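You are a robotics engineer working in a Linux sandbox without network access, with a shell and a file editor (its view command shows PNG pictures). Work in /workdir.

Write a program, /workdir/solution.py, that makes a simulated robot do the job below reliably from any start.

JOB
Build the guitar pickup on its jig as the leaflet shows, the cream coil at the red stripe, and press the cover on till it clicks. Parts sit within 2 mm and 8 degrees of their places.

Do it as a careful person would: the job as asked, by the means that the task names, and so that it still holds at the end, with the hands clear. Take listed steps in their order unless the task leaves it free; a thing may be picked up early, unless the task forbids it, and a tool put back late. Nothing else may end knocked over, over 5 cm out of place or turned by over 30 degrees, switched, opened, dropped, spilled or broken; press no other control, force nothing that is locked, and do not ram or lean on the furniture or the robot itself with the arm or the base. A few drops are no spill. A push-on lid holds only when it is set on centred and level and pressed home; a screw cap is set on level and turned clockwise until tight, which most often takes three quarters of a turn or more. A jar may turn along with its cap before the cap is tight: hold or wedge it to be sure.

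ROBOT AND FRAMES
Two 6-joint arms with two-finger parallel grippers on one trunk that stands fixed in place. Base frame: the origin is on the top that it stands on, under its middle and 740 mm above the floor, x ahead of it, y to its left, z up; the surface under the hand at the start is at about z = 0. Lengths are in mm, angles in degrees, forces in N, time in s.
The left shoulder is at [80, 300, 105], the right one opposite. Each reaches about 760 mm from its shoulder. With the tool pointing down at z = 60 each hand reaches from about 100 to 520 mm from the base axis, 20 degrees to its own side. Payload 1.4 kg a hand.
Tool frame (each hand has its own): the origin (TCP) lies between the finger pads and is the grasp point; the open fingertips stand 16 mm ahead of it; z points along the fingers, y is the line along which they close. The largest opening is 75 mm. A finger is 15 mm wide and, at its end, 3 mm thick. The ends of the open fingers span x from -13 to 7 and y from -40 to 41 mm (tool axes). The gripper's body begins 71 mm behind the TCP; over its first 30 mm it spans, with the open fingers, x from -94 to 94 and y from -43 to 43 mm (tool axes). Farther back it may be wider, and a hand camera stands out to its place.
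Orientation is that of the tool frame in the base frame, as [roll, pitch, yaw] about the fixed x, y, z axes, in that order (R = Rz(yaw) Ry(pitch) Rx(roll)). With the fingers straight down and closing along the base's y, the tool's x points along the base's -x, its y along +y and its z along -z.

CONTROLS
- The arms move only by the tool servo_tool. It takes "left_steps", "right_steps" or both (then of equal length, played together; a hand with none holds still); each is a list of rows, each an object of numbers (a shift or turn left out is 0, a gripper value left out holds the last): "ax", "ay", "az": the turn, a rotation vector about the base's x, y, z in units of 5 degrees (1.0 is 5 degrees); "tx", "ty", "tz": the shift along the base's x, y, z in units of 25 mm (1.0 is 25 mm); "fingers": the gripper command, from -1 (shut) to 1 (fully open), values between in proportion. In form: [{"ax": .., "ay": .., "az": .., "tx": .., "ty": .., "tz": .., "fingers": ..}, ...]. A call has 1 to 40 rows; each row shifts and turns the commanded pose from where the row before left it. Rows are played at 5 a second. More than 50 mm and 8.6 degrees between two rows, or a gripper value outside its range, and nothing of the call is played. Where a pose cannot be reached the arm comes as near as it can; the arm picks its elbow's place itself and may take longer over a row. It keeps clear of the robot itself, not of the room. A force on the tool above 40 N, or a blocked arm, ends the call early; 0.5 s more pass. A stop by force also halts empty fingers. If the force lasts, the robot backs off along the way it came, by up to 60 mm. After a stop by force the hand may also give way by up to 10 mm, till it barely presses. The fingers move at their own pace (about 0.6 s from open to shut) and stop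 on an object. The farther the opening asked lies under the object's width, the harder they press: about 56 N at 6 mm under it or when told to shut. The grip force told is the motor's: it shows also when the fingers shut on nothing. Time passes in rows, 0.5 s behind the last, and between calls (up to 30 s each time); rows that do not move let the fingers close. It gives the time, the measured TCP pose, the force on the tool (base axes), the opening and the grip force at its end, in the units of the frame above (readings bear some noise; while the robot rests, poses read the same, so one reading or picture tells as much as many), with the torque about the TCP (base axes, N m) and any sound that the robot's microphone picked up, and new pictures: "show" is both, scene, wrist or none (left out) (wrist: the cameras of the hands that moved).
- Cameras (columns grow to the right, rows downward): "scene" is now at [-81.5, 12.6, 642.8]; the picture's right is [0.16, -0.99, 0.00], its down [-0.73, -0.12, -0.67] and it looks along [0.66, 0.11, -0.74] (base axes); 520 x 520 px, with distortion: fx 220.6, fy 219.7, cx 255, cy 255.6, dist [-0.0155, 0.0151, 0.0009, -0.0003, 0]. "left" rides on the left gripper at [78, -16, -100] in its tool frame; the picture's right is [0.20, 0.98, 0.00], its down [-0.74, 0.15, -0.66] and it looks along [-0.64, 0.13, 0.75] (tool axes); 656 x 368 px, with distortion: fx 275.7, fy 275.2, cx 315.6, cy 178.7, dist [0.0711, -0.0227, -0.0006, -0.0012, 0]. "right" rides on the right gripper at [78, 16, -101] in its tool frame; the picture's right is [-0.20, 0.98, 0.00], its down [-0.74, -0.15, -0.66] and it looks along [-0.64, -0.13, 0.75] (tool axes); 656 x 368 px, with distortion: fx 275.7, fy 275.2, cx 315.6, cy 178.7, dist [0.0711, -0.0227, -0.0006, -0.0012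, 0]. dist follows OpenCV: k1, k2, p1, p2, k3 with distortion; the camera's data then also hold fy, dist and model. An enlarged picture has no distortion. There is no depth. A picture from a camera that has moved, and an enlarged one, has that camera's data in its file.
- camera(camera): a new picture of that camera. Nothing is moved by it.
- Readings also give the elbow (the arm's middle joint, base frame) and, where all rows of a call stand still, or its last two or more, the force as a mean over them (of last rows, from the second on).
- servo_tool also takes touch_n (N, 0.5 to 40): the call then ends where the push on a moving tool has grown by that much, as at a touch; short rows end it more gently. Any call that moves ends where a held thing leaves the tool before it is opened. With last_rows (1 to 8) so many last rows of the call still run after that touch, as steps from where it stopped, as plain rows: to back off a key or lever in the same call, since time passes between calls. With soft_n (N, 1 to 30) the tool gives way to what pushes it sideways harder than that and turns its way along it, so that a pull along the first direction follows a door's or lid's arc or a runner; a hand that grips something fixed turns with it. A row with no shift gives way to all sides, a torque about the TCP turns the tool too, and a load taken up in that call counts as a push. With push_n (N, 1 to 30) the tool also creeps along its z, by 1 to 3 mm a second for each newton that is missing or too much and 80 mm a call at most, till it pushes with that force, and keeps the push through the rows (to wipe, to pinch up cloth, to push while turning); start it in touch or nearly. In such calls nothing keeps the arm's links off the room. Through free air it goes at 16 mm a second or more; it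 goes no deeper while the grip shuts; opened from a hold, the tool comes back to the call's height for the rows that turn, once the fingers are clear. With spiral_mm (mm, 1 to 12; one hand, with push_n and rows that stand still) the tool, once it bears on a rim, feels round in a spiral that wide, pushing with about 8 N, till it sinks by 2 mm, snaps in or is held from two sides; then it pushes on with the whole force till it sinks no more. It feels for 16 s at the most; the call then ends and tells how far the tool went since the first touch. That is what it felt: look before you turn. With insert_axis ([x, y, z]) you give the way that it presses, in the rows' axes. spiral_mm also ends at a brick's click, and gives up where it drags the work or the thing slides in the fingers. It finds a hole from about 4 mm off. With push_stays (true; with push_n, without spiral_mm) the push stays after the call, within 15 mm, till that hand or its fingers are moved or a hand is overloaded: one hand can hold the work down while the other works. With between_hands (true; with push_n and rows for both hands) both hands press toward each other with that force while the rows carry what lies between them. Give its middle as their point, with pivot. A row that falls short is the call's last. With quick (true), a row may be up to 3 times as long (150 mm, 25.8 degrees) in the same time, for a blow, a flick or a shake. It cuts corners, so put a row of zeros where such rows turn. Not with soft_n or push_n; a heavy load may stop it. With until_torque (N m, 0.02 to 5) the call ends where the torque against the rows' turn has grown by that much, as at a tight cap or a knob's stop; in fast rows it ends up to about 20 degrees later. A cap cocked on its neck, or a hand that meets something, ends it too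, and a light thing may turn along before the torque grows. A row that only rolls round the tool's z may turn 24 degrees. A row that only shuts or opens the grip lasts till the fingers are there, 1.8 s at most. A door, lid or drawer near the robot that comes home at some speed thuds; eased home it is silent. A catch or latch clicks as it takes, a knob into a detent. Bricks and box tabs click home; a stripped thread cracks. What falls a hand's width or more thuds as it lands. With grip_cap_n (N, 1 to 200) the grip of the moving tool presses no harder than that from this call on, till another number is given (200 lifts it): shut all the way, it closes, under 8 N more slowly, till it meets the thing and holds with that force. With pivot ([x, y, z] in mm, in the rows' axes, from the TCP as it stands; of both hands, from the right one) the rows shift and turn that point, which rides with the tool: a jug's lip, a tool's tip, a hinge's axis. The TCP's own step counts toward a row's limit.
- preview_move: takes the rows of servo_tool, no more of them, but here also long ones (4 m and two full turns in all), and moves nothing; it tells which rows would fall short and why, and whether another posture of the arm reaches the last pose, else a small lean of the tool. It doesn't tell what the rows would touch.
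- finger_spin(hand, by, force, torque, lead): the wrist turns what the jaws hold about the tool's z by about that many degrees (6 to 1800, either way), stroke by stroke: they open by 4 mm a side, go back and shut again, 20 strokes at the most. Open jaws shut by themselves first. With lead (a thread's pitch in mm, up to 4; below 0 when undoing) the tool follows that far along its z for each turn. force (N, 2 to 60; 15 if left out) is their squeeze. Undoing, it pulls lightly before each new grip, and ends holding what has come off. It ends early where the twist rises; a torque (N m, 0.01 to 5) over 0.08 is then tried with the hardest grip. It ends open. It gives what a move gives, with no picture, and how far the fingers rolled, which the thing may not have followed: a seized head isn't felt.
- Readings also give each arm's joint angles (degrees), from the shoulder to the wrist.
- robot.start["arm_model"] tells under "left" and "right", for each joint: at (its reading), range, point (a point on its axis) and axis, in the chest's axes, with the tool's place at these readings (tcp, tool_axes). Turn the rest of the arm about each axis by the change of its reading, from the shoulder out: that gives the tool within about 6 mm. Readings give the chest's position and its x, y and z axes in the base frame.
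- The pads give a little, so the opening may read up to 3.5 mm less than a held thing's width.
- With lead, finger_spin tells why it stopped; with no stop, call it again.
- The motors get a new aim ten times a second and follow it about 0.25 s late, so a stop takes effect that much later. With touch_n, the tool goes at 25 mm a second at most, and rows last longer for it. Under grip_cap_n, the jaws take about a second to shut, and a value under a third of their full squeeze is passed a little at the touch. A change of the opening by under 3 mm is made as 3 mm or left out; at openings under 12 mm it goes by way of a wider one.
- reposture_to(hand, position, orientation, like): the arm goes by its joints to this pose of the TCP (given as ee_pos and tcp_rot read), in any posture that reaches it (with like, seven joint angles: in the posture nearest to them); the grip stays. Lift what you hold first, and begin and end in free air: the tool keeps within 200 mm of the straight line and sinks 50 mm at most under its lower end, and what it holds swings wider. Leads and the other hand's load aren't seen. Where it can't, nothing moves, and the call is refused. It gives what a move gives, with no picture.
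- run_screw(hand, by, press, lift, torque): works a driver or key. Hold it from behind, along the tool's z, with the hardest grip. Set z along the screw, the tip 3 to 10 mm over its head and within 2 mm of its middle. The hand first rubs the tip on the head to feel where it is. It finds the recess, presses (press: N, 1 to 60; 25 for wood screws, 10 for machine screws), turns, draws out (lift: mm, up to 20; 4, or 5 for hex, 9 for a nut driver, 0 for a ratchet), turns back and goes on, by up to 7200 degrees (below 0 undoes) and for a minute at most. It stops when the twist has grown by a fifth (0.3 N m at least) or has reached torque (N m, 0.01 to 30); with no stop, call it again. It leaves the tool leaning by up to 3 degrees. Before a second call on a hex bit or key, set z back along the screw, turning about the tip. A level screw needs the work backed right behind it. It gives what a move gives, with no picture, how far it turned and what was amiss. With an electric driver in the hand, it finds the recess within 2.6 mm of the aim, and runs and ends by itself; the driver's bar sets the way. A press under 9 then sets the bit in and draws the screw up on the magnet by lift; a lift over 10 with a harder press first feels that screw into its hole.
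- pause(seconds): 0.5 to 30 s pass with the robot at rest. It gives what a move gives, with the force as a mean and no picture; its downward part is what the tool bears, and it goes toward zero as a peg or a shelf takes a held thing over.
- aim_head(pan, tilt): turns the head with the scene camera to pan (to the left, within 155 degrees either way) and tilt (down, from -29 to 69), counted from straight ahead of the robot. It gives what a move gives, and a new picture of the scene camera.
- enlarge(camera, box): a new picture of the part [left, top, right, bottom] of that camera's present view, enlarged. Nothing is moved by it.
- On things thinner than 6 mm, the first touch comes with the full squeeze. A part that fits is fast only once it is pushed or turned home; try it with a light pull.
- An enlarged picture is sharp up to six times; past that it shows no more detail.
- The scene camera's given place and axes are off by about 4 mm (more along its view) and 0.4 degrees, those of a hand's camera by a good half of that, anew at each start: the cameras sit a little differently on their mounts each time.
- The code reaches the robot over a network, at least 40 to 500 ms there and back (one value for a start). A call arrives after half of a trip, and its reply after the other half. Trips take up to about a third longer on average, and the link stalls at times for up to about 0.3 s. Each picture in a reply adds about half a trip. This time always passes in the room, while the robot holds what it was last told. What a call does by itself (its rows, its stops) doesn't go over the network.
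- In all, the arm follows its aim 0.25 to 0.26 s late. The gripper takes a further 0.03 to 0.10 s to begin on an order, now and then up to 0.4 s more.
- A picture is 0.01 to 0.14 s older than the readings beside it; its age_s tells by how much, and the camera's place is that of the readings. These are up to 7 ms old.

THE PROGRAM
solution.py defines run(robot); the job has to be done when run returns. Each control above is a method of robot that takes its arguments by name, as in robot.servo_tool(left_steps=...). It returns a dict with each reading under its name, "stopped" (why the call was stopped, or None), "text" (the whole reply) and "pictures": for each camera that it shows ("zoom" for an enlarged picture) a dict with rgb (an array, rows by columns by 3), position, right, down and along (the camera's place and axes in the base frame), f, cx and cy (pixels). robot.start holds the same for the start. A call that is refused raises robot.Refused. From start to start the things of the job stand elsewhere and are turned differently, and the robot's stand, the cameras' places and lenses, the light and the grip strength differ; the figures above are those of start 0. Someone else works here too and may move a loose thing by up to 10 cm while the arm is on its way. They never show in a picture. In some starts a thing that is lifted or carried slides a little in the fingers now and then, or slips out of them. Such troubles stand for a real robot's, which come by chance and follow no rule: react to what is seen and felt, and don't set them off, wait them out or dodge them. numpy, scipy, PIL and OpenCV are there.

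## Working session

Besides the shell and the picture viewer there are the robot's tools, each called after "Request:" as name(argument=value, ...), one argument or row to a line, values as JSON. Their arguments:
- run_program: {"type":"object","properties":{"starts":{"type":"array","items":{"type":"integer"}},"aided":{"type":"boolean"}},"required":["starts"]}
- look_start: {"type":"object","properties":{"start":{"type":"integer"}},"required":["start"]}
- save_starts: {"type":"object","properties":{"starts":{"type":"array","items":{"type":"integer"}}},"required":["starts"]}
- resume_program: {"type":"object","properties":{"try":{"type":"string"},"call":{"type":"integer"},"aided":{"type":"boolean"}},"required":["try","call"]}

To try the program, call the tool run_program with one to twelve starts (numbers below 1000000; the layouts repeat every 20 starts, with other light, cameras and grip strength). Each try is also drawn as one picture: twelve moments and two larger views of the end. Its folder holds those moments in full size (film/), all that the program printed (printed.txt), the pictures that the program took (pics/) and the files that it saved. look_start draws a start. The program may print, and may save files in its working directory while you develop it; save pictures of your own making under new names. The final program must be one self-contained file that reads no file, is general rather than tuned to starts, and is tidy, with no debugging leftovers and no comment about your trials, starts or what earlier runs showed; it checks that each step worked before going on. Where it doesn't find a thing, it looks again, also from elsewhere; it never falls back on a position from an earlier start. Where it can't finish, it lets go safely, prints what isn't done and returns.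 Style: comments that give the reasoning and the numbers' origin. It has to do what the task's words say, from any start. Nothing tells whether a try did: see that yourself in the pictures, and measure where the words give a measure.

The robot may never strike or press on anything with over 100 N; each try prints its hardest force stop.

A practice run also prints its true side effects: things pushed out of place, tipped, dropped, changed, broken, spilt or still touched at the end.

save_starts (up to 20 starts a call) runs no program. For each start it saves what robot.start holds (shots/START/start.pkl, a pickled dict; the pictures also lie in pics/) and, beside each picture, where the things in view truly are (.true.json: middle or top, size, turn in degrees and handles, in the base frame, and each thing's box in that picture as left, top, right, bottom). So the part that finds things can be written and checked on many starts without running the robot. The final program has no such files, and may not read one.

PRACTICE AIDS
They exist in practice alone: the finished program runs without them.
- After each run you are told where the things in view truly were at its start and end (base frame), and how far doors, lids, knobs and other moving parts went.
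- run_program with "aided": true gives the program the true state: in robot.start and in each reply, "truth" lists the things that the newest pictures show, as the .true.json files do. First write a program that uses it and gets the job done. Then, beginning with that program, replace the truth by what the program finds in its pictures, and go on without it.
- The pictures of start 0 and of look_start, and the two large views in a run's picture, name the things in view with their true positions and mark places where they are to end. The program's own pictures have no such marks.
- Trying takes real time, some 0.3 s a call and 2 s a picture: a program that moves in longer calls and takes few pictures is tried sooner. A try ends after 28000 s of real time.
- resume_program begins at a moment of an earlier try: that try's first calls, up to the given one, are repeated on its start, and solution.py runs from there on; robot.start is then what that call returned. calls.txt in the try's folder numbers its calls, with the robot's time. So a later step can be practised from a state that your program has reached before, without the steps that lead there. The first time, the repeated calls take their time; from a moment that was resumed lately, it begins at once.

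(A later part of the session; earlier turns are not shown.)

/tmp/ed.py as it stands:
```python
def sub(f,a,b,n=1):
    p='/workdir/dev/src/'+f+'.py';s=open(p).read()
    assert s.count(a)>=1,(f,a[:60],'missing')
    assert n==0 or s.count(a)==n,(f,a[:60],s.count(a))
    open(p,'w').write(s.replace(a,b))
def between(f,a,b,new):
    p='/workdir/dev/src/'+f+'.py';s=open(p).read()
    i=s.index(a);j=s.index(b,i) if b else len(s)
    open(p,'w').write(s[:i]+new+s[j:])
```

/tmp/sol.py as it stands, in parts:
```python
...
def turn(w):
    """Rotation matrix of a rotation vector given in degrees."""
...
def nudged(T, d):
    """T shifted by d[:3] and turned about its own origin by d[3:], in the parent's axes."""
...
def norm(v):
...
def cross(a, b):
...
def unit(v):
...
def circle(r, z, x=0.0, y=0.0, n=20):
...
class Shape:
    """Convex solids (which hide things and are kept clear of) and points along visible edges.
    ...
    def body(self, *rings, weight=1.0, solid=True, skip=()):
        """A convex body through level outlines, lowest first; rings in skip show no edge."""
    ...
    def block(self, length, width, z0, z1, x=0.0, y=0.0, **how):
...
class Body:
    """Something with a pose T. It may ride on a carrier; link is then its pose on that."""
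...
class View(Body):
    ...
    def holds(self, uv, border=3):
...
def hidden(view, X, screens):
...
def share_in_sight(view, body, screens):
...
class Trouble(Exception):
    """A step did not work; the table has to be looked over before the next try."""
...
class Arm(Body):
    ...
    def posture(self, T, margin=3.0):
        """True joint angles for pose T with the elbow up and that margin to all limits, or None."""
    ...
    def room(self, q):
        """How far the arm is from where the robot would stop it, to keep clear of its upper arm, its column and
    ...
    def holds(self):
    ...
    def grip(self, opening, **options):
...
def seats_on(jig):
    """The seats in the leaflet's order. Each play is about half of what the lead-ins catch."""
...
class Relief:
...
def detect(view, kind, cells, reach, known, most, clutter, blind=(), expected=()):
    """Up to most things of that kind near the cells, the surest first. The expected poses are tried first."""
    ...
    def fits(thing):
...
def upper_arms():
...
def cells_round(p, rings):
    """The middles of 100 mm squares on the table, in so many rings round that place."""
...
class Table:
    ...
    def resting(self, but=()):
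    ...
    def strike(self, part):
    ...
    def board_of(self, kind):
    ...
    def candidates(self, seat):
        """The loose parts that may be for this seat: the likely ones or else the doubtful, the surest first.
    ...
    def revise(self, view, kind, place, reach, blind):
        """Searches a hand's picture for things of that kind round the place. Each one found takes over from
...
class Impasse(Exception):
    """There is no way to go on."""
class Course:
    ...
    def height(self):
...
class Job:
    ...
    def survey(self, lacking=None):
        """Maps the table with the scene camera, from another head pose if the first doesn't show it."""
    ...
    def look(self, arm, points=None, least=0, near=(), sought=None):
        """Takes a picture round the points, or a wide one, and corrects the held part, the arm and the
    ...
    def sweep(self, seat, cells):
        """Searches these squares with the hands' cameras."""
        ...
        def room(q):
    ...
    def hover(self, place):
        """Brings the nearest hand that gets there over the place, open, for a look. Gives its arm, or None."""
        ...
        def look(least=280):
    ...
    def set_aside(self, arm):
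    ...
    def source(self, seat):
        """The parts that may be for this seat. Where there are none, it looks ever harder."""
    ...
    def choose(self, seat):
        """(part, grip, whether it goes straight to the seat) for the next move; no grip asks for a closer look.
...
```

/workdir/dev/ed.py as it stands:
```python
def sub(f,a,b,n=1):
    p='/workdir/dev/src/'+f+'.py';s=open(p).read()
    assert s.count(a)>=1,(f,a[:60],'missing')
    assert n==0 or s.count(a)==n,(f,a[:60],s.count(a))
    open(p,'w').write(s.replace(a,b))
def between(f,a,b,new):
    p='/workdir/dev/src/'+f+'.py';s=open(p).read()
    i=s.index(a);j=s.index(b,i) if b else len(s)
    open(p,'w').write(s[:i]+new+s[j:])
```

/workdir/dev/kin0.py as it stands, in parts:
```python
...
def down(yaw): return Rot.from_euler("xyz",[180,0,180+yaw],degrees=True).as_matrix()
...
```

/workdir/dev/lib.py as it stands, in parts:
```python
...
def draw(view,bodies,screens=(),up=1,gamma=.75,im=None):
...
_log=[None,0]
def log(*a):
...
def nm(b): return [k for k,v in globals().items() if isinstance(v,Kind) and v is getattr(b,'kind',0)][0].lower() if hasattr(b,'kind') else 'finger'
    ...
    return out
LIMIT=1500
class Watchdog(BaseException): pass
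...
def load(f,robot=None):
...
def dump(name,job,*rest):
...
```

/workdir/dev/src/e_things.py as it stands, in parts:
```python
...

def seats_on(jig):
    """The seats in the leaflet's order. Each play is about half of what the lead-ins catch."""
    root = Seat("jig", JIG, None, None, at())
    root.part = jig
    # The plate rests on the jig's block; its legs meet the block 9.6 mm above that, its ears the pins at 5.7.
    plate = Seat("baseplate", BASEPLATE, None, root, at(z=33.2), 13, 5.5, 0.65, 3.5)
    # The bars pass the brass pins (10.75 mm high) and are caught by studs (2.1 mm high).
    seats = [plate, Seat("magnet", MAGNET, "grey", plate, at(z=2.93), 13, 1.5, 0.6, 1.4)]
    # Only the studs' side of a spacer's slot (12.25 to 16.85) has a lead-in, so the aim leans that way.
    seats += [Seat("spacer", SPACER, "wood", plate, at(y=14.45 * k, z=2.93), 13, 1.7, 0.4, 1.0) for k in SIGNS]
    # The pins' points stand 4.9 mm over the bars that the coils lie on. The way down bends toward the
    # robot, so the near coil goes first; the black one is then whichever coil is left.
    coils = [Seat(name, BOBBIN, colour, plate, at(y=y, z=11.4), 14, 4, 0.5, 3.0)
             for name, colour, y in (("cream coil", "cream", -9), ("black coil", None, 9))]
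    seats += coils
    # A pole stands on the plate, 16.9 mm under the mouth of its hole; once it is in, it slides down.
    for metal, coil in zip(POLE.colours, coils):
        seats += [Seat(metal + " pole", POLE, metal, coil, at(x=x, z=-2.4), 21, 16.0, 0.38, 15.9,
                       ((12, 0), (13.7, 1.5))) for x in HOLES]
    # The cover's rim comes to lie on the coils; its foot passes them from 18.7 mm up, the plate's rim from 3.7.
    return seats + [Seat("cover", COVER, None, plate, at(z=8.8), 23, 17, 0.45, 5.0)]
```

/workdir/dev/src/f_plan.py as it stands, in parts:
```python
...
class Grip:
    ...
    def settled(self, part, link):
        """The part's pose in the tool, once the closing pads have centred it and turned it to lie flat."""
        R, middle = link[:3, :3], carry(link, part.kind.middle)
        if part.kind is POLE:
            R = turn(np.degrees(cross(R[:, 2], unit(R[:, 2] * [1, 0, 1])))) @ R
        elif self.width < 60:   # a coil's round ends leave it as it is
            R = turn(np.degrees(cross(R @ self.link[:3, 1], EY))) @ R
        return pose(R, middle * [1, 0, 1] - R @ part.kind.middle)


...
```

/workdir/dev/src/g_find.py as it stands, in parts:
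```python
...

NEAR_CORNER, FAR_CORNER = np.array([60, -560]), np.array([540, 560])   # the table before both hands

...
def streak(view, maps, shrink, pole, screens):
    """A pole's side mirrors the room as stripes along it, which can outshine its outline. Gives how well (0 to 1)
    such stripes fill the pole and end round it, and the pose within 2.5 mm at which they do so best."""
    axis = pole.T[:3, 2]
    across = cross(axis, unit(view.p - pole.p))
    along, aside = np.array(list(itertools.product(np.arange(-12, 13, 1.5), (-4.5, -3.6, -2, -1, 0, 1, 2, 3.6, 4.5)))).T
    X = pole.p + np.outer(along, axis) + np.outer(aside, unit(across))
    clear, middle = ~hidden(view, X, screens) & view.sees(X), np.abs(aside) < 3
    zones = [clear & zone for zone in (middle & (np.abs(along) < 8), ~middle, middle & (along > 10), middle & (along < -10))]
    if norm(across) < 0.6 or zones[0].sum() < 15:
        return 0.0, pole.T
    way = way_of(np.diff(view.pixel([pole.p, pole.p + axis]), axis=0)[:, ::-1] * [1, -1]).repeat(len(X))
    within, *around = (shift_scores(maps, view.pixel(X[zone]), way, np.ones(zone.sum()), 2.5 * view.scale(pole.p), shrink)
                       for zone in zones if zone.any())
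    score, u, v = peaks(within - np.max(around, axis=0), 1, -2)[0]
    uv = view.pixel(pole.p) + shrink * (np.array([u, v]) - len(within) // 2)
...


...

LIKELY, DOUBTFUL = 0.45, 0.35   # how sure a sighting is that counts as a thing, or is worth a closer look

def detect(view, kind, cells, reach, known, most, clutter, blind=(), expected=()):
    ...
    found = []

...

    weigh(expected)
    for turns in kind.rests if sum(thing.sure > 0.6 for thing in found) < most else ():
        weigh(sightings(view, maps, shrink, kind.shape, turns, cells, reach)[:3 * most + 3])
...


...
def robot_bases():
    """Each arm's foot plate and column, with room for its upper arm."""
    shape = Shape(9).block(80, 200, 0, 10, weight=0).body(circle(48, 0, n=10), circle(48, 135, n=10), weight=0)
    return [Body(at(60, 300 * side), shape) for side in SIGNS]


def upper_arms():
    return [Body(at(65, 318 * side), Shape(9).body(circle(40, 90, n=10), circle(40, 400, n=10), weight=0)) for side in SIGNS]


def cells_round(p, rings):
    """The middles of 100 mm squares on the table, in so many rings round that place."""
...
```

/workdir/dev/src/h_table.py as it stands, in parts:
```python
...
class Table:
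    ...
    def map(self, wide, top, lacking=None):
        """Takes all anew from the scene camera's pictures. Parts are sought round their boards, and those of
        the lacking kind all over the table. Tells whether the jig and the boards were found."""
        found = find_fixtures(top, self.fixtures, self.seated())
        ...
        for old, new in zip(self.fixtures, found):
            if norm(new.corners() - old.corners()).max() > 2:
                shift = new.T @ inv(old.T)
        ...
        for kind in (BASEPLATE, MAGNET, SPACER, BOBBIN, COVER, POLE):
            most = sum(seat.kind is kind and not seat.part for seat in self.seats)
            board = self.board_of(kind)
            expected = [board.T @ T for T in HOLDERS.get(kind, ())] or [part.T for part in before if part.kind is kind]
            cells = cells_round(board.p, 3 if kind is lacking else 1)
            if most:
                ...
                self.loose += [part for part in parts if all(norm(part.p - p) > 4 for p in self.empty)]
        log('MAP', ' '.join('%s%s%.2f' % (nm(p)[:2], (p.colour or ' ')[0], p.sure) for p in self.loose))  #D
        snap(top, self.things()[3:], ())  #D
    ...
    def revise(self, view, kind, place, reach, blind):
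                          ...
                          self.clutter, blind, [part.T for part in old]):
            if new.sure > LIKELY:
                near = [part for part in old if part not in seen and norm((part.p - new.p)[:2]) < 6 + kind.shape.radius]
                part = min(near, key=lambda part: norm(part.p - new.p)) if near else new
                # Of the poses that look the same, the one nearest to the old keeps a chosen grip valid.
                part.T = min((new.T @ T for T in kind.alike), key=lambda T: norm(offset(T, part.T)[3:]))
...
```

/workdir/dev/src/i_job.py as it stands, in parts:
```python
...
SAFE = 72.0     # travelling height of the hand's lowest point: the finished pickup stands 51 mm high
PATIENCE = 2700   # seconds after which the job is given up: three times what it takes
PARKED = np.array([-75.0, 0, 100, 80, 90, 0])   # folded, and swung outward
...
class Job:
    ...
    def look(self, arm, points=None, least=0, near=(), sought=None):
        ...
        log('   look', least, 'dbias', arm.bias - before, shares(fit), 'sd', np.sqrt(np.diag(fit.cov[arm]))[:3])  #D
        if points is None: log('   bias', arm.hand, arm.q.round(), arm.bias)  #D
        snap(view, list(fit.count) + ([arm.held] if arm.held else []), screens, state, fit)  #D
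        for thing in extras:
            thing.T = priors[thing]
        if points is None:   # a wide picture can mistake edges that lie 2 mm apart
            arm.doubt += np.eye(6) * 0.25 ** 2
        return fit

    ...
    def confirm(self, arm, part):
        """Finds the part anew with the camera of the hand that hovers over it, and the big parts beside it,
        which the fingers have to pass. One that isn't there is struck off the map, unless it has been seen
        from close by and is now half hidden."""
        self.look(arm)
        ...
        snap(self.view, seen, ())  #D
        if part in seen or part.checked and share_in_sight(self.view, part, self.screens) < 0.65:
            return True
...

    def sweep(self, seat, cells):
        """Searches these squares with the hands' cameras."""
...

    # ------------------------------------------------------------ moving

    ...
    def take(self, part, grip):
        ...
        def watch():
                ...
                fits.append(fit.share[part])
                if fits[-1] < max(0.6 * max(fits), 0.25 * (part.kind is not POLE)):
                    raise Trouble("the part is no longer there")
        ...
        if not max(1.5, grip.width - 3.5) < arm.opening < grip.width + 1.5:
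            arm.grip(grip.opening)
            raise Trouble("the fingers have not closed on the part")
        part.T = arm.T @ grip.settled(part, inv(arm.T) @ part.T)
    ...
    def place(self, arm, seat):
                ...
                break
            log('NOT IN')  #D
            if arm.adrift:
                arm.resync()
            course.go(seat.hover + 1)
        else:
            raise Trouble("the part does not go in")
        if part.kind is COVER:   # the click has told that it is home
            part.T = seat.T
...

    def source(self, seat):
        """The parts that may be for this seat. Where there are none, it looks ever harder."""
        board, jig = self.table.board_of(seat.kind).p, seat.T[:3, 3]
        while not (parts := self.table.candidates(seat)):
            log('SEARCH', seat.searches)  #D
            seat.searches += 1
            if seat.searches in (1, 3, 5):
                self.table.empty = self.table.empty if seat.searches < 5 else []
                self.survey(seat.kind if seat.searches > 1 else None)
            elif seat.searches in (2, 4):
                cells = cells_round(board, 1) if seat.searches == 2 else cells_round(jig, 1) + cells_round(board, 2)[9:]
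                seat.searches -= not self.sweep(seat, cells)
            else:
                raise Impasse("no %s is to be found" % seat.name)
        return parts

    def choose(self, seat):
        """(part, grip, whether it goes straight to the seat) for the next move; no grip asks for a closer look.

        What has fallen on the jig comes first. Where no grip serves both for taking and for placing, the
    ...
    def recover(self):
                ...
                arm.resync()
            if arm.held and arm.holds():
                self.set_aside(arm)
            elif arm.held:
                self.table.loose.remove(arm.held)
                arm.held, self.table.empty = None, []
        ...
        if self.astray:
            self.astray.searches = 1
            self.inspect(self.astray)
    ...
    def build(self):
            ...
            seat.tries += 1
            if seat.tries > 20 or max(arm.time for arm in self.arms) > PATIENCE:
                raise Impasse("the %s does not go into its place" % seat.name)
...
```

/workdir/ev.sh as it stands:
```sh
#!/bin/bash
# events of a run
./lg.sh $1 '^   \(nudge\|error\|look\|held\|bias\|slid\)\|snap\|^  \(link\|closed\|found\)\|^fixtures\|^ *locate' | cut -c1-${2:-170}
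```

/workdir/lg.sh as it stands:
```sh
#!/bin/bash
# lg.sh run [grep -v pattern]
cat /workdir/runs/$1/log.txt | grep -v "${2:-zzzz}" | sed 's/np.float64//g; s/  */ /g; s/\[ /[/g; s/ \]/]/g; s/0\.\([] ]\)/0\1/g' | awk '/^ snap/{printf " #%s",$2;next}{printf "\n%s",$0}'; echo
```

```bash
cd /workdir; python3 - <<'E'
import re,glob
for f in sorted(glob.glob('runs/0[23]*_start*/log.txt')):
    seat='';prev='';out=[]
    for l in open(f):
        m=re.match(r'== (\d+) .* try (\d+)',l)
        if m: seat=m.group(1)+'.'+m.group(2)
        if l.startswith('NOT IN'):
            m=re.search(r'error \[(.*)\] h ([-\d.]+)',prev)
            if m: out.append('%s h%s (%s)'%(seat,m.group(2),' '.join('%.1f'%float(x) for x in m.group(1).split()[:2])))
        if 'error' in l: prev=l
    if out and f>'runs/025': print(f[5:16],'; '.join(out))
E
./lg.sh 031_start16 'held' | awk '/== 3 .* try 0/,/== 3 .* try 1/' | cut -c1-170 | tail -42
```

```text
025_start1/ 2.1 h5.7 (0.0 -0.3); 2.1 h5.8 (-0.1 -0.4); 2.1 h5.3 (-0.0 -0.2)
028_start4/ 10.1 h17.3 (0.2 0.7); 10.1 h17.3 (-0.1 0.5); 10.1 h17.4 (0.0 0.8); 10.2 h17.3 (0.4 -0.2); 10.2 h17.2 (0.9 -0.5); 10.2 h17.3 (0.7 -0.9); 10.3 h16.9 (0.5 0.1); 10.3 h16.8 (0.4 -0.8); 10.3 h16.9 (0.2 -0.4); 10.4 h17.0 (-0.3 0.7); 10.4 h17.0 (0.6 -0.6); 10.4 h17.0 (0.8 -0.9); 10.5 h16.5 (0.5 -0.5); 10.5 h16.6 (0.6 -0.9); 10.5 h16.4 (0.6 -1.0); 10.6 h16.7 (0.6 -0.7); 10.6 h16.7 (0.3 -0.3); 10.6 h16.7 (0.8 -1.2); 10.7 h16.9 (0.2 0.0); 10.7 h17.0 (0.5 -0.8); 10.7 h16.8 (0.4 -0.5); 10.8 h17.4 (0.2 -0.3); 10.8 h17.3 (0.3 -0.9); 10.8 h17.4 (0.6 -0.9); 10.9 h17.1 (-0.0 0.3); 10.9 h16.8 (0.9 -0.9); 10.9 h16.8 (0.4 -0.7); 10.10 h17.0 (0.4 -0.5); 10.10 h16.9 (0.3 -0.7); 10.10 h17.0 (0.8 -1.0); 10.11 h16.9 (0.3 -0.9); 10.11 h16.8 (0.4 -0.7); 10.11 h16.9 (0.7 -1.1); 10.12 h16.5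 (0.9 -0.7); 10.12 h16.5 (1.5 -1.8)
030_start1/ 4.0 h5.4 (0.2 -0.5); 4.0 h5.4 (-0.1 -0.1); 4.0 h5.3 (0.3 -0.4)
030_start19 5.0 h9.1 (-1.3 -1.5); 5.0 h9.2 (-0.5 -1.4); 5.0 h8.6 (-0.3 -1.6)
031_start16 3.0 h1.1 (-0.2 0.8); 3.1 h1.2 (0.4 0.8); 3.1 h2.5 (0.5 0.2); 3.1 h1.2 (0.6 0.8)
031_start19 15.0 h18.9 (0.6 0.5); 15.0 h19.0 (0.6 0.6); 15.0 h19.0 (0.8 0.6)
 look 200 dbias [0.09 0.04 -0.04 0.07 0.02 0.02] jig 0.80/164 baseplate 0.78/158 sd [0.18 0.2 0.23] #50
 error [1.35 -2.08 0.04 -0.46 0.63] h 13.2 miss 6.25
 nudge [0 0 0 -0.57 0.28 0.63] got [0.01 0.03 -0.11 -0.35 0.22 0.3]
 error [0.19 -0.44 0.35 -0.09 0.34] h 13.2 miss 1.27
 look 200 dbias [-0.02 0.01 0 0.03 -0 -0.03] jig 0.78/165 baseplate 0.78/156 sd [0.18 0.22 0.22] #51
 error [0.12 -0.68 0.44 -0.06 0.36] h 13.2 miss 1.78
 nudge [0 0 0 -0.14 -0.04 0] got [0.05 -0.03 0 -0.25 -0.02 0.02]
 error [0.07 0.55 0.7 0.03 0.39] h 13.2 miss 1.46
 look 200 dbias [0 -0.01 0.01 -0.01 0.03 0.01] jig 0.79/164 baseplate 0.78/158 sd [0.18 0.23 0.22] #52
 error [-0.13 0.33 0.67 0 0.32] h 13.1 miss 0.98
 nudge [0 2.45 0 0 0 0] got [0.17 1.83 -0.08 0.02 0.07 0.15]
 nudge [0 0.67 0 0 0 0] got [-0.03 0.06 -0.06 -0 0 -0.03]
 look 200 dbias [-0.16 0.02 -0.09 -0 -0.09 -0.08] jig 0.77/155 baseplate 0.79/147 sd [0.16 0.22 0.24] #53
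 error [-0.22 0.79 0.59 -0.03 0.13] h 1.1 miss 0.82
NOT IN
 nudge [0 -1.9 0 0 0 0] got [-0.08 -2.3 -0.13 -0.01 -0.07 -0.08]
 error [-0.92 1.42 0.91 0.03 0.13] h 17.2 miss 4.24
 nudge [0 0.58 0 0.36 -0.09 0] got [-0 0.13 0.08 0.11 0.02 -0]
 error [-0.66 0.64 0.76 -0.01 0.14] h 16.1 miss 2.31
 look 200 dbias [0.04 -0.03 0.04 -0 0.04 0.03] jig 0.80/167 baseplate 0.76/168 sd [0.19 0.22 0.22] #54
 error [0 0.45 0.6 0.06 0.26] h 16.1 miss 1.17
 nudge [0 0.4 0 0.09 0 0] got [0.05 0.37 -0.1 0.12 0.06 0.06]
 error [0.26 0.34 0.49 0.08 0.24] h 14.1 miss 1.12
 look 200 dbias [-0 0.03 -0.02 0.02 0.05 -0.02] jig 0.79/164 baseplate 0.75/159 sd [0.18 0.21 0.21] #55
 error [0.1 0.35 0.53 0.03 0.26] h 14.0 miss 0.97
 nudge [0 2.59 0 0 0 0] got [0 2.09 -0.14 0.1 0.12 -0.04]
 nudge [0 0.59 0 0 0 0] got [0.04 0.28 -0.52 0.14 -0.04 0.04]
 look 200 dbias [-0.02 0.03 -0.04 0.02 -0.08 0.01] jig 0.79/156 baseplate 0.73/151 sd [0.16 0.19 0.26] #56
 error [-0.2 1.22 0.3 -0.1 0.27] h 0.9 miss 1.24
 nudge [0 -3.24 0 0 0 0] got [-0.16 -3.02 -0.02 -0.06 -0.03 -0.04]
 look 200 dbias [0.08 -0.04 0.07 0.08 0.01 -0.01] jig 0.75/191 baseplate 0.72/219 sd [0.2 0.24 0.21] #57
 locate [0.02 -0.07 0 0.06 -0.02 0.16] 0.74
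 locate [0.35 0.08 0.31 0.01 -7.62 0.11] 0.79
 locate [-0.46 0.33 0.26 2.07 8.18 0.62] 0.69
 locate [0.74 0.48 0.49 -1.68 -15.88 0.09] 0.8
 locate [-0.81 0.3 0.61 1.05 13.91 0.43] 0.57
 locate [-0.23 -0.74 1.6 -0.69 0.22 0.02] 0.88
 locate [-0.2 -0.85 1.44 -0.94 0.2 -0.02] 0.87
 locate [-0.26 -0.51 3.5 3.25 -4.08 0.45] 0.83
 locate [-0.44 -0.53 3.45 -3.33 -0.88 -0.34] 0.87 #58
 PLACED [-0.23 -0.74 1.6 -0.69 0.22 0.02] 0.88
== 3 spacer try 1 call 144 t 259.9 cpu 38
```

```bash
cd /workdir; python3 - <<'E'
import re,glob,collections
D=collections.defaultdict(list)
for f in sorted(glob.glob('runs/0[23]*_start*/log.txt')):
    if f<'runs/026': continue
    seat='';prev=''
    for l in open(f):
        m=re.match(r'== (\d+) .* try (\d+)',l)
        if m: seat=int(m.group(1));prev=''
        if l.startswith('  PLACED') and prev and seat<6:
            m=re.search(r'error \[(.*)\] h ([-\d.]+)',prev);p=re.search(r'\[(.*)\]',l).group(1).split()
            D[seat].append('%s|%s>%s'%(' '.join('%.1f'%float(x) for x in m.group(1).split()[:2]),m.group(2),' '.join('%.1f'%float(x) for x in p[1:3])));prev=''
        if 'error' in l: prev=l
for k in sorted(D): print(k,'; '.join(D[k]))
E
./ev.sh 031_start16 130 | awk '/== 3 .* try 1/,/== 4 .* try 0/' | head -40
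```

```text
0 0.4 -0.5|0.5>0.2 -0.0; -0.2 -0.7|0.8>0.2 0.1; 0.3 -0.7|1.0>0.3 0.1; -0.3 -0.5|0.8>0.1 0.0; 0.0 -0.5|0.6>0.2 -0.1; -0.3 0.2|0.3>-0.3 0.1; 0.1 -0.3|0.2>0.2 -0.0; -0.3 -0.5|0.3>0.3 0.0; -0.1 0.0|1.4>-0.2 -0.0; 0.3 -0.3|0.2>0.2 -0.1; -0.3 0.1|0.8>-0.1 0.1; 0.3 -0.5|0.4>0.3 -0.1; 0.2 -0.6|0.8>0.3 0.1; 0.1 -0.3|-0.1>0.4 -0.2; -0.1 -0.4|0.6>0.0 0.1; -0.2 -0.5|0.3>0.4 0.0
1 -0.1 -0.2|0.2>0.2 -0.1; -0.2 -0.4|0.1>0.3 -0.1; -0.2 0.3|0.4>-0.1 0.0; 0.1 -0.1|-0.3>-0.2 -0.0; -0.2 -0.2|-0.1>0.3 -0.1; -0.1 -1.1|1.1>0.1 0.0; 0.4 0.3|0.2>-0.1 -0.0; -0.3 0.2|-0.1>-0.1 0.0; -0.3 0.9|-0.5>-0.2 0.1; 0.2 -0.2|0.1>0.3 -0.1; -0.1 -0.1|-0.5>-0.3 -0.1; 0.1 -0.1|-0.4>0.3 -0.1; -0.3 0.5|-0.4>-0.2 0.0; 0.2 0.1|-0.1>-0.3 -0.1; -0.1 -0.3|-0.0>0.3 -0.1; 0.1 0.0|-0.5>0.3 -0.1
2 0.1 -0.1|-0.0>0.1 -0.0; -0.1 -0.2|-0.2>0.2 -0.0; -0.3 0.3|0.9>-0.3 0.1; 0.0 -0.0|-0.2>-0.3 -0.0; -0.1 0.1|0.0>-0.1 -0.0; 0.1 0.2|0.1>-0.2 -0.0; 0.1 -0.1|-0.3>-0.3 -0.1; -0.1 -0.1|0.1>0.1 -0.0; 0.1 -0.0|-0.4>-0.2 -0.0; -0.0 -0.1|-0.2>0.3 -0.1; 0.2 0.2|0.1>-0.2 -0.0; -0.1 -0.2|-0.3>-0.3 -0.0; 0.1 0.3|0.4>-0.2 -0.0; -0.0 -0.1|-0.5>-0.3 -0.0; -0.1 -0.3|0.1>0.2 -0.0; 0.0 0.1|-0.2>-0.2 -0.0
3 0.1 -0.4|-0.1>0.2 -0.0; 0.2 -0.3|0.4>0.1 -0.0; 0.2 -0.1|-0.4>0.1 0.0; 0.3 0.2|-0.2>-0.3 -0.1; -0.3 1.2|0.9>0.2 -0.1; 0.1 0.1|-0.6>0.2 -0.0; 0.3 -0.0|-0.7>-0.3 -0.1; 0.0 -0.2|-0.1>0.3 -0.1; 0.1 0.2|-0.2>-0.3 -0.1; 0.1 -0.1|-0.3>0.3 -0.1; 0.1 0.1|-0.3>-0.3 -0.0; -0.2 1.2|0.9>-0.7 1.6; -0.3 0.1|10.9>-1.0 -0.3; -0.0 -0.3|0.2>0.2 -0.1; -0.1 -0.1|-0.4>0.3 -0.1; 0.1 0.1|-0.4>-0.2 -0.0; 0.1 -0.1|-0.7>0.3 -0.1; 0.3 0.2|-0.4>-0.2 -0.0
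4 1.2 -0.4|0.9>0.2 0.5; 1.2 -0.1|1.2>-0.2 0.5; 1.3 -0.1|1.0>0.1 0.6; 0.6 0.7|0.6>-0.3 0.1; -0.7 -0.1|13.5>-0.4 2.2; 1.1 0.3|1.0>0.1 0.6; 0.6 -0.3|0.7>0.2 0.5; 1.2 0.6|0.9>-0.4 0.6; 1.1 -0.3|1.0>0.3 0.7; 0.7 0.3|1.0>0.0 0.6; -0.9 0.6|11.2>-0.2 0.1; 1.2 -0.2|0.9>-0.0 0.4; -0.0 -0.6|0.7>0.3 0.3; 0.2 -0.3|0.8>0.3 0.6; 0.7 -0.5|1.3>0.2 0.5; 0.7 0.3|1.0>-0.1 0.6; 0.4 -0.4|1.1>0.2 0.6; 0.5 0.3|0.9>-0.2 0.6
5 0.9 -0.3|0.2>0.3 0.3; 0.6 -0.0|0.7>-0.1 0.3; 0.5 -0.0|0.5>-0.0 0.3; -0.1 -0.2|0.4>0.1 0.3; 0.2 1.3|11.9>-0.5 -0.1; 0.6 0.2|0.3>-0.1 0.4; 0.8 -0.2|0.3>-0.0 0.3; 0.4 0.0|0.3>-0.0 0.3; 0.5 0.2|0.7>-0.1 0.3; 0.2 0.2|0.4>-0.2 0.5; 0.3 0.0|0.4>-0.0 0.4
== 3 spacer try 1 call 144 t 259.9 cpu 38
grip spacer [232.72 -70.03 37.72] [0.01 -0 1.] True right cost 4.0 56.0 63.0 tool [-0.01 1. -0.01 -0 -0.01 -1.]
LENIENT 0.8
NOT IN
NOT IN
NOT IN
TROUBLE the part does not go in call 185
== 3 spacer try 2 call 185 t 332.6 cpu 43
ASIDE [160 -70 3.22] [0 0 1.]
MAP spw0.63 bob0.69 boc0.46 co 0.63 pog0.80 pog0.77 pog0.75 pog0.75 pog0.69 pos0.64 pos0.64 pog0.63 pos0.62 pos0.60 pos0.58 pos0.5
 PLACED [-1.12 -1.04 -0.35 -1.63 -9.59 -0.51] 0.58
NO GRIP; inspecting [205.46 180.09 14.]
 revised False [0 0 0 0 0 0] []
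== 3 spacer try 3 call 215 t 399.4 cpu 60
SEARCH 1
SWEEP [259.84 136.15 15.] []
SWEEP [159.84 136.15 15.] []
SWEEP [259.84 36.15 15.] []
SWEEP [259.84 236.15 15.] []
SWEEP [359.84 136.15 15.] []
SWEEP [159.84 36.15 15.] []
SWEEP [159.84 236.15 15.] []
SWEEP [359.84 36.15 15.] []
SWEEP [359.84 236.15 15.] []
SEARCH 2
MAP spw0.90 spw0.45 boc0.82 bob0.69 co 0.63 pog0.80 pog0.76 pog0.75 pog0.75 pog0.69 pos0.63 pos0.63 pog0.63 pos0.63 pos0.61 pos0.5
grip spacer [160.22 -69.09 2.93] [0 0 1.] True left cost 1.9 4.0 11.0 tool [1. 0 -0 -0 -0.28 -0.96]
 PLACED [0.09 0.23 -0.05 0.02 -0.02 0.2] 0.75
== 4 cream coil try 0 call 309 t 556.1 cpu 88
```

```bash
cd /workdir; cp -r dev/src /tmp/src_backup_2110; python3 - <<'E'
import sys; sys.path.insert(0,'/workdir/dev')
from ed import *
# 1 streak
sub('g_find',"if norm(across) < 0.6 or zones[0].sum() < 15:","if norm(across) < 0.6 or zones[0].sum() < 15 or not np.any(zones[1:]):")
# 2 settled
sub('f_plan',"        if part.kind is POLE:\n            R = turn(np.degrees(cross(R[:, 2], unit(","        if part.kind is POLE and self.width < 10:\n            R = turn(np.degrees(cross(R[:, 2], unit(")
# 3 checked poles
sub('i_job',"""One that isn't there is struck off the map, unless it has been seen
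        from close by and is now half hidden.\"\"\"""","""One that isn't there is struck off the map, unless it has been seen
        from close by and is now half hidden, or is a pole, which may show but faintly from this side.\"\"\"""")
sub('i_job',"if part in seen or part.checked and share_in_sight(self.view, part, self.screens) < 0.65:","if part in seen or part.checked and (part.kind is POLE or share_in_sight(self.view, part, self.screens) < 0.65):")
sub('i_job',"if fits[-1] < max(0.6 * max(fits), 0.25 * (part.kind is not POLE)):","if fits[-1] < (0.6 * max(fits) if max(fits) > 0.55 else 0.25 * (part.kind is not POLE)):")
sub('i_job',"""            arm.grip(grip.opening)
            raise Trouble("the fingers have not closed on the part")""","""            if arm.opening < 1.5:
                self.table.strike(part)
            arm.grip(grip.opening)
            raise Trouble("the fingers have not closed on the part")""")
# 4 search
between('i_job',"    def sweep(self, seat, cells):","    # ------------------------------------------------------------ moving",'''    def sweep(self, kind, cell):
        """Searches a square of the table with a hand's camera."""
        if arm := self.hover(cell):
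            self.look(arm)
            self.look(arm, cell + circle(70, 0), 300)
            dump('sweep', self, arm, cell)  #D
            seen = self.table.revise(self.view, kind, cell, 55, arm.fingers + [arm.palm])
            log('SWEEP', cell, [(p.colour, p.p, round(p.sure, 2)) for p in seen])  #D

''')
between('i_job',"    def source(self, seat):","    def choose(self, seat):",'''    def source(self, seat):
        """The parts that may be for this seat. Where there are none, the scene camera searches all the table, then
        the hands' cameras do square by square, from the part's board and the jig outward; all that twice."""
        board, jig = self.table.board_of(seat.kind).p, seat.T[:3, 3]
        cells = sorted(cells_round(board, 4), key=lambda cell: min(norm(cell - board), norm(cell - jig) + 100))
        while not (parts := self.table.candidates(seat)):
            log('SEARCH', seat.searches, len(cells))  #D
            rounds, step = divmod(seat.searches, len(cells) + 1)
            seat.searches += 1
            if rounds == 2:
                raise Impasse("no %s is to be found" % seat.name)
            if step:
                self.sweep(seat.kind, cells[step - 1])
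            else:
                self.table.empty = [] if rounds else self.table.empty
                self.survey(seat.kind)
        return parts

''')
sub('i_job',"""            if arm.held and arm.holds():
                self.set_aside(arm)
            elif arm.held:""","""            if arm.held and arm.holds():
                self.set_aside(arm)
                self.astray = None
            elif arm.held:""")
sub('i_job',"self.astray.searches = 1","self.astray.searches = 0")
sub('i_job',"if seat.tries > 20 or","if seat.tries > 40 or")
sub('i_job',"PATIENCE = 2700   # seconds after which the job is given up: three times what it takes","PATIENCE = 3600   # seconds after which the job is given up: four times what it takes")
sub('h_table',"            if new.sure > LIKELY:\n                near = [part for part in old if part not in seen and norm((part.p - new.p)[:2]) < 6 + kind.shape.radius]\n",
"""            near = [part for part in old if part not in seen and norm((part.p - new.p)[:2]) < 6 + kind.shape.radius]
            if new.sure > (LIKELY if kind is POLE or any(part.checked or part.sure > CLEAR for part in near) else CLEAR):
""")
sub('g_find',"LIKELY, DOUBTFUL = 0.45, 0.35   # how sure a sighting is that counts as a thing, or is worth a closer look",
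"# How sure a sighting is that chance hardly ever makes, that counts as a thing, or that is worth a closer look.\nCLEAR, LIKELY, DOUBTFUL = 0.58, 0.45, 0.35")
sub('g_find',"sum(thing.sure > 0.6 for thing in found)","sum(thing.sure > CLEAR for thing in found)")
between('h_table',"            expected = [board.T @ T","        log('MAP'",'''            expected = [part.T for part in before if part.kind is kind] + [board.T @ T for T in HOLDERS.get(kind, ())]
            extra = 2 * (kind is POLE) + 2 * (kind is lacking)
            for rings in (3,) if kind is lacking else (1, 3):
                parts = detect(top, kind, cells_round(board.p, rings), 55, self.resting(), most + extra, self.clutter, (), expected)
                if kind is POLE or sum(part.sure > CLEAR for part in parts) >= most:
                    break
            for part in parts[:most] if kind is not POLE else ():
                part.sure = max(part.sure, LIKELY + 0.01)   # a big part is in the way even if poorly seen
            self.loose += [part for part in parts if part.sure > 0.7 or all(norm(part.p - p) > 4 for p in self.empty)]
''')
sub('h_table',"""            most = sum(seat.kind is kind and not seat.part for seat in self.seats)
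""","""            most = sum(seat.kind is kind and not seat.part for seat in self.seats)
            if not most:
                continue
""")
sub('h_table',"""Parts are sought round their boards, and those of
        the lacking kind all over the table.""","""Parts are sought round their boards, and all over
        the table where some are not found or are known to be lacking.""")
sub('g_find','''    """Each arm's foot plate and column, with room for its upper arm."""
    shape = Shape(9).block(80, 200, 0, 10, weight=0).body(circle(48, 0, n=10), circle(48, 135, n=10), weight=0)''','''    """Each arm's column."""
    shape = Shape(9).body(circle(48, 0, n=10), circle(48, 135, n=10), weight=0)''')
sub('g_find',"np.array([60, -560])","np.array([20, -560])")
# 5 pole depth by touch, shifted boards
sub('i_job',"""            log('NOT IN')  #D
""","""            log('NOT IN')  #D
            if part.kind is POLE and MOUTH + 0.7 < course.height() < MOUTH + 4:
                # Its foot lies on the coil, which tells what a picture can't: its place along the line of sight.
                ray = part.p - self.view.p
                part.T = nudged(part.T, np.r_[ray / ray[2] * (MOUTH - course.height()), 0, 0, 0])
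                arm.taken = part.link
""")
sub('e_things',"    # A pole stands on the plate, 16.9 mm under the mouth of its hole; once it is in, it slides down.\n","    # Once a pole is in, it slides down.\n")
sub('e_things',"at(x=x, z=-2.4), 21, 16.0, 0.38, 15.9,","at(x=x, z=-2.4), MOUTH + 4.1, MOUTH - 0.9, 0.38, MOUTH - 1,")
sub('e_things',"def seats_on(jig):","MOUTH = 16.9   # how far a hole's mouth lies over the foot of the pole that stands in it\n\n\ndef seats_on(jig):")
sub('i_job',"""        if points is None:   # a wide picture can mistake edges that lie 2 mm apart
            arm.doubt += np.eye(6) * 0.25 ** 2
""","""        if points is None:
            arm.doubt += np.eye(6) * 0.25 ** 2   # a wide picture can mistake edges that lie 2 mm apart
            # Where one fixture fits poorly, it has been pushed a little, and is mapped anew after this move.
            self.stale |= any(fit.count[thing] > 60 and fit.share[thing] < 0.52 for thing in self.table.fixtures)
""")
sub('h_table',".max() > 2:",".max() > 1.5:")
# 6, 7
sub('e_things',"at(y=14.45 * k, z=2.93)","at(y=14.2 * k, z=2.93)")
sub('e_things',"at(y=y, z=11.4), 14, 4, 0.5, 3.0)","at(y=y, z=11.8), 13.6, 3.6, 0.5, 2.6)")
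sub('e_things',"# The pins' points stand 4.9 mm over the bars that the coils lie on.","# The pins' points stand 4.5 mm over the underside of a seated coil.")
E
sed -i 's/^LIMIT=1500/LIMIT=2300/' dev/lib.py; cat dev/t_map.py; ls runs/031_start{17,3,2,19}/o/*survey*
```

```text
import sys; sys.path.insert(0,'/workdir/dev')
import os;os.environ['NOSNAP']='1'
from lib import *
import lib
from multiprocessing import Pool
def one(s):
    lib._log[0]=open('/dev/null','w')
    sc,tl,tr=survey_data(s);t=time.time();o=[];seen=[]
    top=overhead(tl);tb=Table();assert tb.map(sc,top);F=tb.fixtures
    pl=[x for x in tr if 'baseplate' in x['name']][0]['centre'];off1=carry(F[2].T,[-40,45,29])-pl;off1[2]=0
    tray=[x for x in tr if 'tray' in x['name']][0]['centre'];off2=F[1].p-np.array([tray[0]+40,tray[1]+307,0])
    for th in tb.loose:
        key={'pole':'pole piece'}.get(nm(th),nm(th));off=off2 if th.kind in(POLE,COVER) else off1
        c=[x for x in tr if key in x['name'] and 'board' not in x['name']];d=[norm(th.p[:2]-off[:2]-x['centre'][:2]) for x in c];x=c[int(np.argmin(d))]
        e=th.p-off-x['centre'];tilt=np.degrees(np.arccos(min(1,abs(th.T[2,2]))))
        bad=norm(e)>4 or (th.colour and th.colour not in x['name']) or abs(tilt-min(x['tilt'],180-x['tilt']))>6
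        if norm(e[:2])<14 and th.sure>LIKELY: seen.append(x)
        if bad: o.append('!%s%.2f/%.2f%s t%d/%d'%(nm(th)[0],th.sure,getattr(th,'value',0),str(e.round().astype(int)).replace(' ',','),tilt,x['tilt']))
        elif th.kind is BOBBIN or th.sure<.5 or .45<getattr(th,'value',0)<.9: o.append('%s%.2f/%.2f'%(nm(th)[0],th.sure,getattr(th,'value',0)))
    o.append('MISS '+str([(x['name'][0],int(x['centre'][0]-F[1].p[0]),int(x['centre'][1]-F[1].p[1]),int(x['centre'][2])) for x in tr if ('pole piece' in x['name'] and 'board' not in x['name'] or 'bobbin' in x['name'] or 'cover' in x['name']) and x not in seen]).replace(' ',''))
    save((top,tb,tr),f'/tmp/tb{s}.pkl',None)
    return '%d %s | %.0f'%(s,' '.join(o),time.time()-t)
if __name__=='__main__':
    with Pool(2) as P:
        for r in P.imap(one,[int(a) for a in sys.argv[1:]] or range(20)): print(r,flush=True)
runs/031_start17/o/000_survey.pkl
runs/031_start17/o/074_survey.pkl
runs/031_start17/o/078_survey.pkl
runs/031_start17/o/100_survey.pkl
runs/031_start17/o/131_survey.pkl
runs/031_start17/o/151_survey.pkl
runs/031_start17/o/318_survey.pkl
runs/031_start19/o/000_survey.pkl
runs/031_start19/o/260_survey.pkl
runs/031_start19/o/296_survey.pkl
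runs/031_start19/o/320_survey.pkl
runs/031_start19/o/345_survey.pkl
runs/031_start2/o/000_survey.pkl
runs/031_start2/o/175_survey.pkl
runs/031_start2/o/208_survey.pkl
runs/031_start2/o/336_survey.pkl
runs/031_start3/o/000_survey.pkl
runs/031_start3/o/077_survey.pkl
```

```bash
cd /workdir; cat > dev/t_resurvey.py <<'E'
import sys; sys.path.insert(0,'/workdir/dev')
import os;os.environ['NOSNAP']='1'
from lib import *
import lib
lib._log[0]=open('/dev/null','w')
for a in sys.argv[1:]:
    f,_,k=a.partition(':')
    job,wide,top=load('runs/%s_survey.pkl'%f.replace('/','/o/'));t=time.time();tb=job.table
    tb.map(wide,top,globals()[k] if k else None)
    todo=[s for s in tb.seats if not s.part]
    print(a,'%.0fs'%(time.time()-t),'seat',18+1-len(todo),' '.join('%s%s%.2f(%d,%d)'%(nm(p)[:2],(p.colour or ' ')[0],p.sure,*p.p[:2]) for p in tb.loose if p.kind is todo[0].kind or p.kind is not POLE))
    cv2.imwrite('/tmp/top_%s.jpg'%f.replace('/','_'),draw(top,tb.loose)[...,::-1])
E
python3 dev/t_resurvey.py 031_start17/074 031_start17/100:BOBBIN 031_start3/077 031_start2/208:POLE 031_start2/336:POLE 031_start19/296 031_start19/320:POLE 031_start19/345:POLE & python3 dev/t_resurvey.py $(ls runs/031_start1[06]/o/*survey.pkl | grep -v 000_ | sed 's#runs/##; s#/o/#/#; s#_survey.pkl##') > /tmp/o2; wait; cat /tmp/o2
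```

```text
031_start17/074 18s seat 5 bob0.76(89,197) co 0.72(308,-273)
031_start17/100:BOBBIN 12s seat 5 bob0.76(89,197) bob0.46(52,27) bob0.41(209,40) co 0.72(308,-273)
031_start3/077 17s seat 5 bob0.82(182,-96) co 0.79(359,-338)
031_start2/208:POLE 5s seat 10 co 0.74(352,-145) pog0.82(295,-180) pog0.81(288,-206) pog0.78(291,-124) pog0.76(279,-100) pog0.68(261,-153) pog0.68(172,-161) pos0.56(168,47) pos0.55(50,0) pos0.52(51,-8) pos0.52(78,-210) pos0.46(78,202)
031_start2/336:POLE 6s seat 10 co 0.74(352,-145) pog0.82(295,-180) pog0.80(288,-206) pog0.78(291,-124) pog0.77(279,-100) pog0.68(172,-161) pog0.68(261,-153) pos0.57(51,0) pos0.56(168,47) pos0.54(78,-210) pos0.49(51,-8) pos0.47(78,202)
031_start19/296 3s seat 16 co 0.80(354,-401) pog0.60(233,-379) pos0.39(473,-295) pos0.37(471,-229)
031_start19/320:POLE 4s seat 17 co 0.81(354,-401) pog0.64(117,-208) pos0.57(355,-555) pos0.49(76,-245) pos0.49(76,-206) pos0.41(477,-402)
031_start19/345:POLE 3s seat 17 co 0.81(354,-401) pog0.64(117,-208) pos0.56(355,-556) pos0.49(76,-206) pos0.45(76,-245) pos0.42(477,-401)
031_start10/175 4s seat 11 co 0.74(387,-342) pog0.79(338,-361) pog0.77(322,-291) pog0.75(215,-418) pog0.71(210,-334) pog0.64(313,-398) pos0.58(304,-428) pog0.50(227,-281)
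031_start10/200 4s seat 11 co 0.74(387,-342) pog0.80(338,-361) pog0.77(322,-291) pog0.75(215,-418) pog0.71(210,-334) pog0.65(313,-398) pog0.50(227,-280)
031_start16/078 5s seat 3 spw0.90(160,-69) boc0.81(213,179) bob0.69(162,192) co 0.63(320,-357)
031_start16/104 13s seat 3 spw0.90(160,-69) boc0.82(213,179) bob0.69(162,192) co 0.63(319,-356)
031_start16/280 7s seat 11 co 0.63(320,-358) pog0.80(266,-288) pog0.79(282,-256) pog0.75(332,-216) pog0.75(196,-170) pog0.66(218,-171) pog0.61(257,-259) pos0.42(345,-404) pos0.36(366,-384)
```

```bash
cd /workdir; python3 - <<'E'
import cv2,numpy as np
a=cv2.imread('/tmp/top_031_start2_208.jpg');b=cv2.imread('/tmp/top_031_start17_074.jpg')
print(a.shape)
cv2.imwrite('/tmp/a.png',cv2.resize(np.vstack([a[400:,200:-200],b[400:,200:-200]]),None,fx=.9,fy=.9,interpolation=cv2.INTER_AREA))
E
```

```text
(840, 1960, 3)
```

View /tmp/a.png

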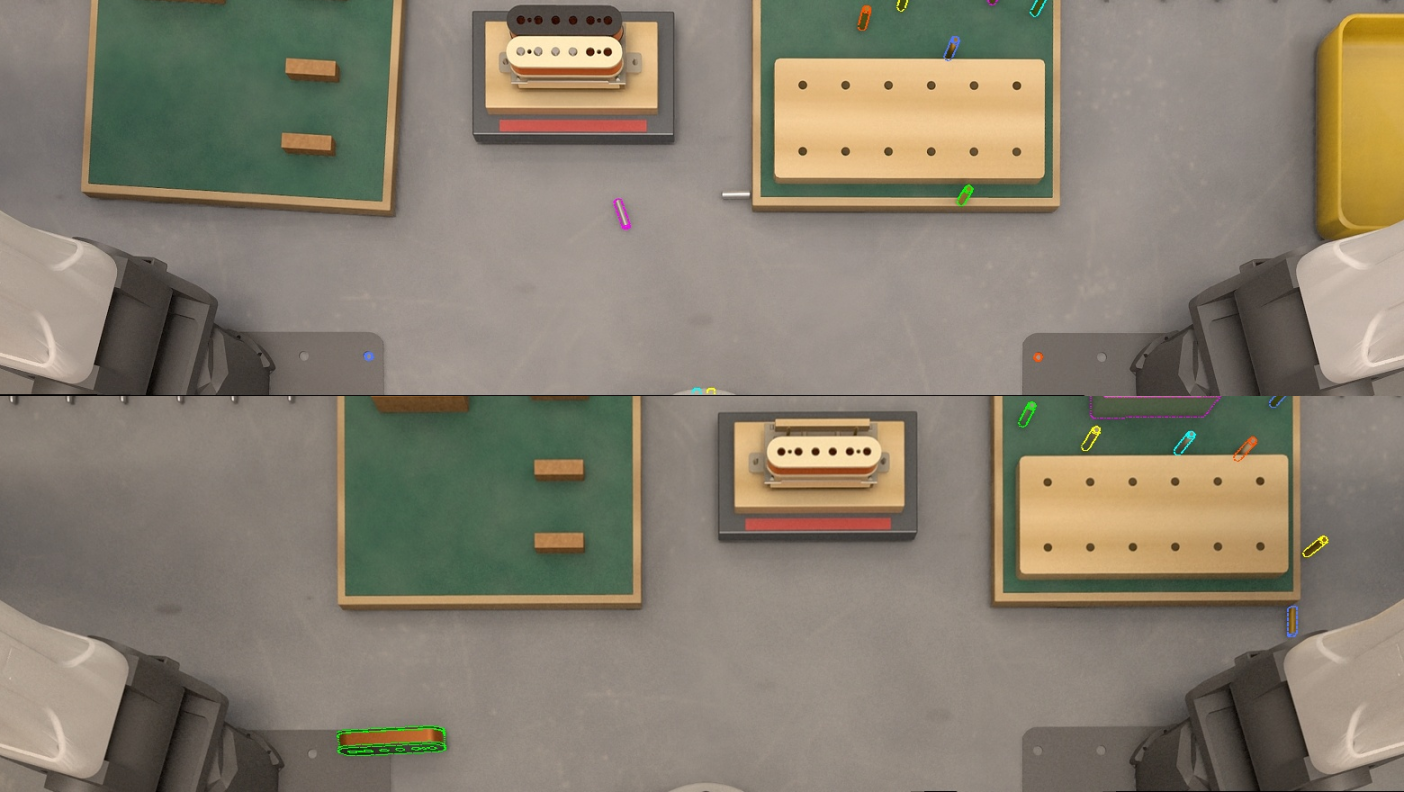

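```bash
cd /workdir; python3 - <<'E'
import sys; sys.path.insert(0,'/workdir/dev')
from ed import *
between('g_find',"def upper_arms():","def cells_round",'''def robot_parts():
    """What else the scene camera sees of the parked robot: upper arms, the foot plates' holes, the mast's foot."""
    shape = Shape(9).body(circle(60, 0, *MAST), circle(60, 1, *MAST), weight=0)
    for side in SIGNS:
        shape.body(*(circle(40, z, 65, 318 * side, 10) for z in (90, 400)), weight=0)
        for x, y in itertools.product((35, 85), (212, 253)):
            shape.body(*(circle(6, z, x, y * side, 8) for z in (0, 1)), weight=0)
    return [Body(at(), shape)]


''')
sub('h_table',"upper_arms()","robot_parts()")
E
python3 dev/t_resurvey.py 031_start2/208:POLE 031_start19/320:POLE; cat > /tmp/p17.py <<'E'
import sys; sys.path.insert(0,'/workdir/dev')
import os;os.environ['NOSNAP']='1'
from lib import *
import lib
lib._log[0]=open('/dev/null','w')
job,wide,top=load('runs/031_start17/o/074_survey.pkl');job.table.map(wide,top)
seat=job.table.seats[5]
t=time.time();part,grip,direct=job.choose(seat);print(part.p,grip,direct,time.time()-t)
part.checked=True
t=time.time();part,grip,direct=job.choose(seat);print(part.p,grip.arm.hand,grip.cost,grip.width,grip.lenience,(part.T@grip.link),direct,time.time()-t)
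q=grip.arm.posture(part.T@grip.link);print(q,grip.arm.room(q))
E
python3 /tmp/p17.py
```

```text
031_start2/208:POLE 5s seat 10 co 0.74(352,-145) pog0.82(295,-180) pog0.81(288,-206) pog0.78(291,-124) pog0.76(279,-100) pog0.68(261,-153) pog0.68(172,-161) pos0.56(168,47) pos0.36(448,-205) pos0.36(425,194)
031_start19/320:POLE 4s seat 17 co 0.81(354,-401) pog0.64(117,-208) pos0.57(355,-555) pos0.41(477,-402) pos0.41(476,-380)
[ 89.93 197.74   8.65] None False 2.6419999599456787
[ 89.93 197.74   8.65] left 4.1875 66.7 0.8 [[ -0.82  -0.05  -0.57 100.32]
 [ -0.04   1.    -0.03 198.24]
 [  0.57  -0.    -0.82  19.08]
 [  0.     0.     0.     1.  ]] False 5.619327545166016
[ 29.09   6.63 140.5   63.49  72.4   26.99] -2.871678901264744
```

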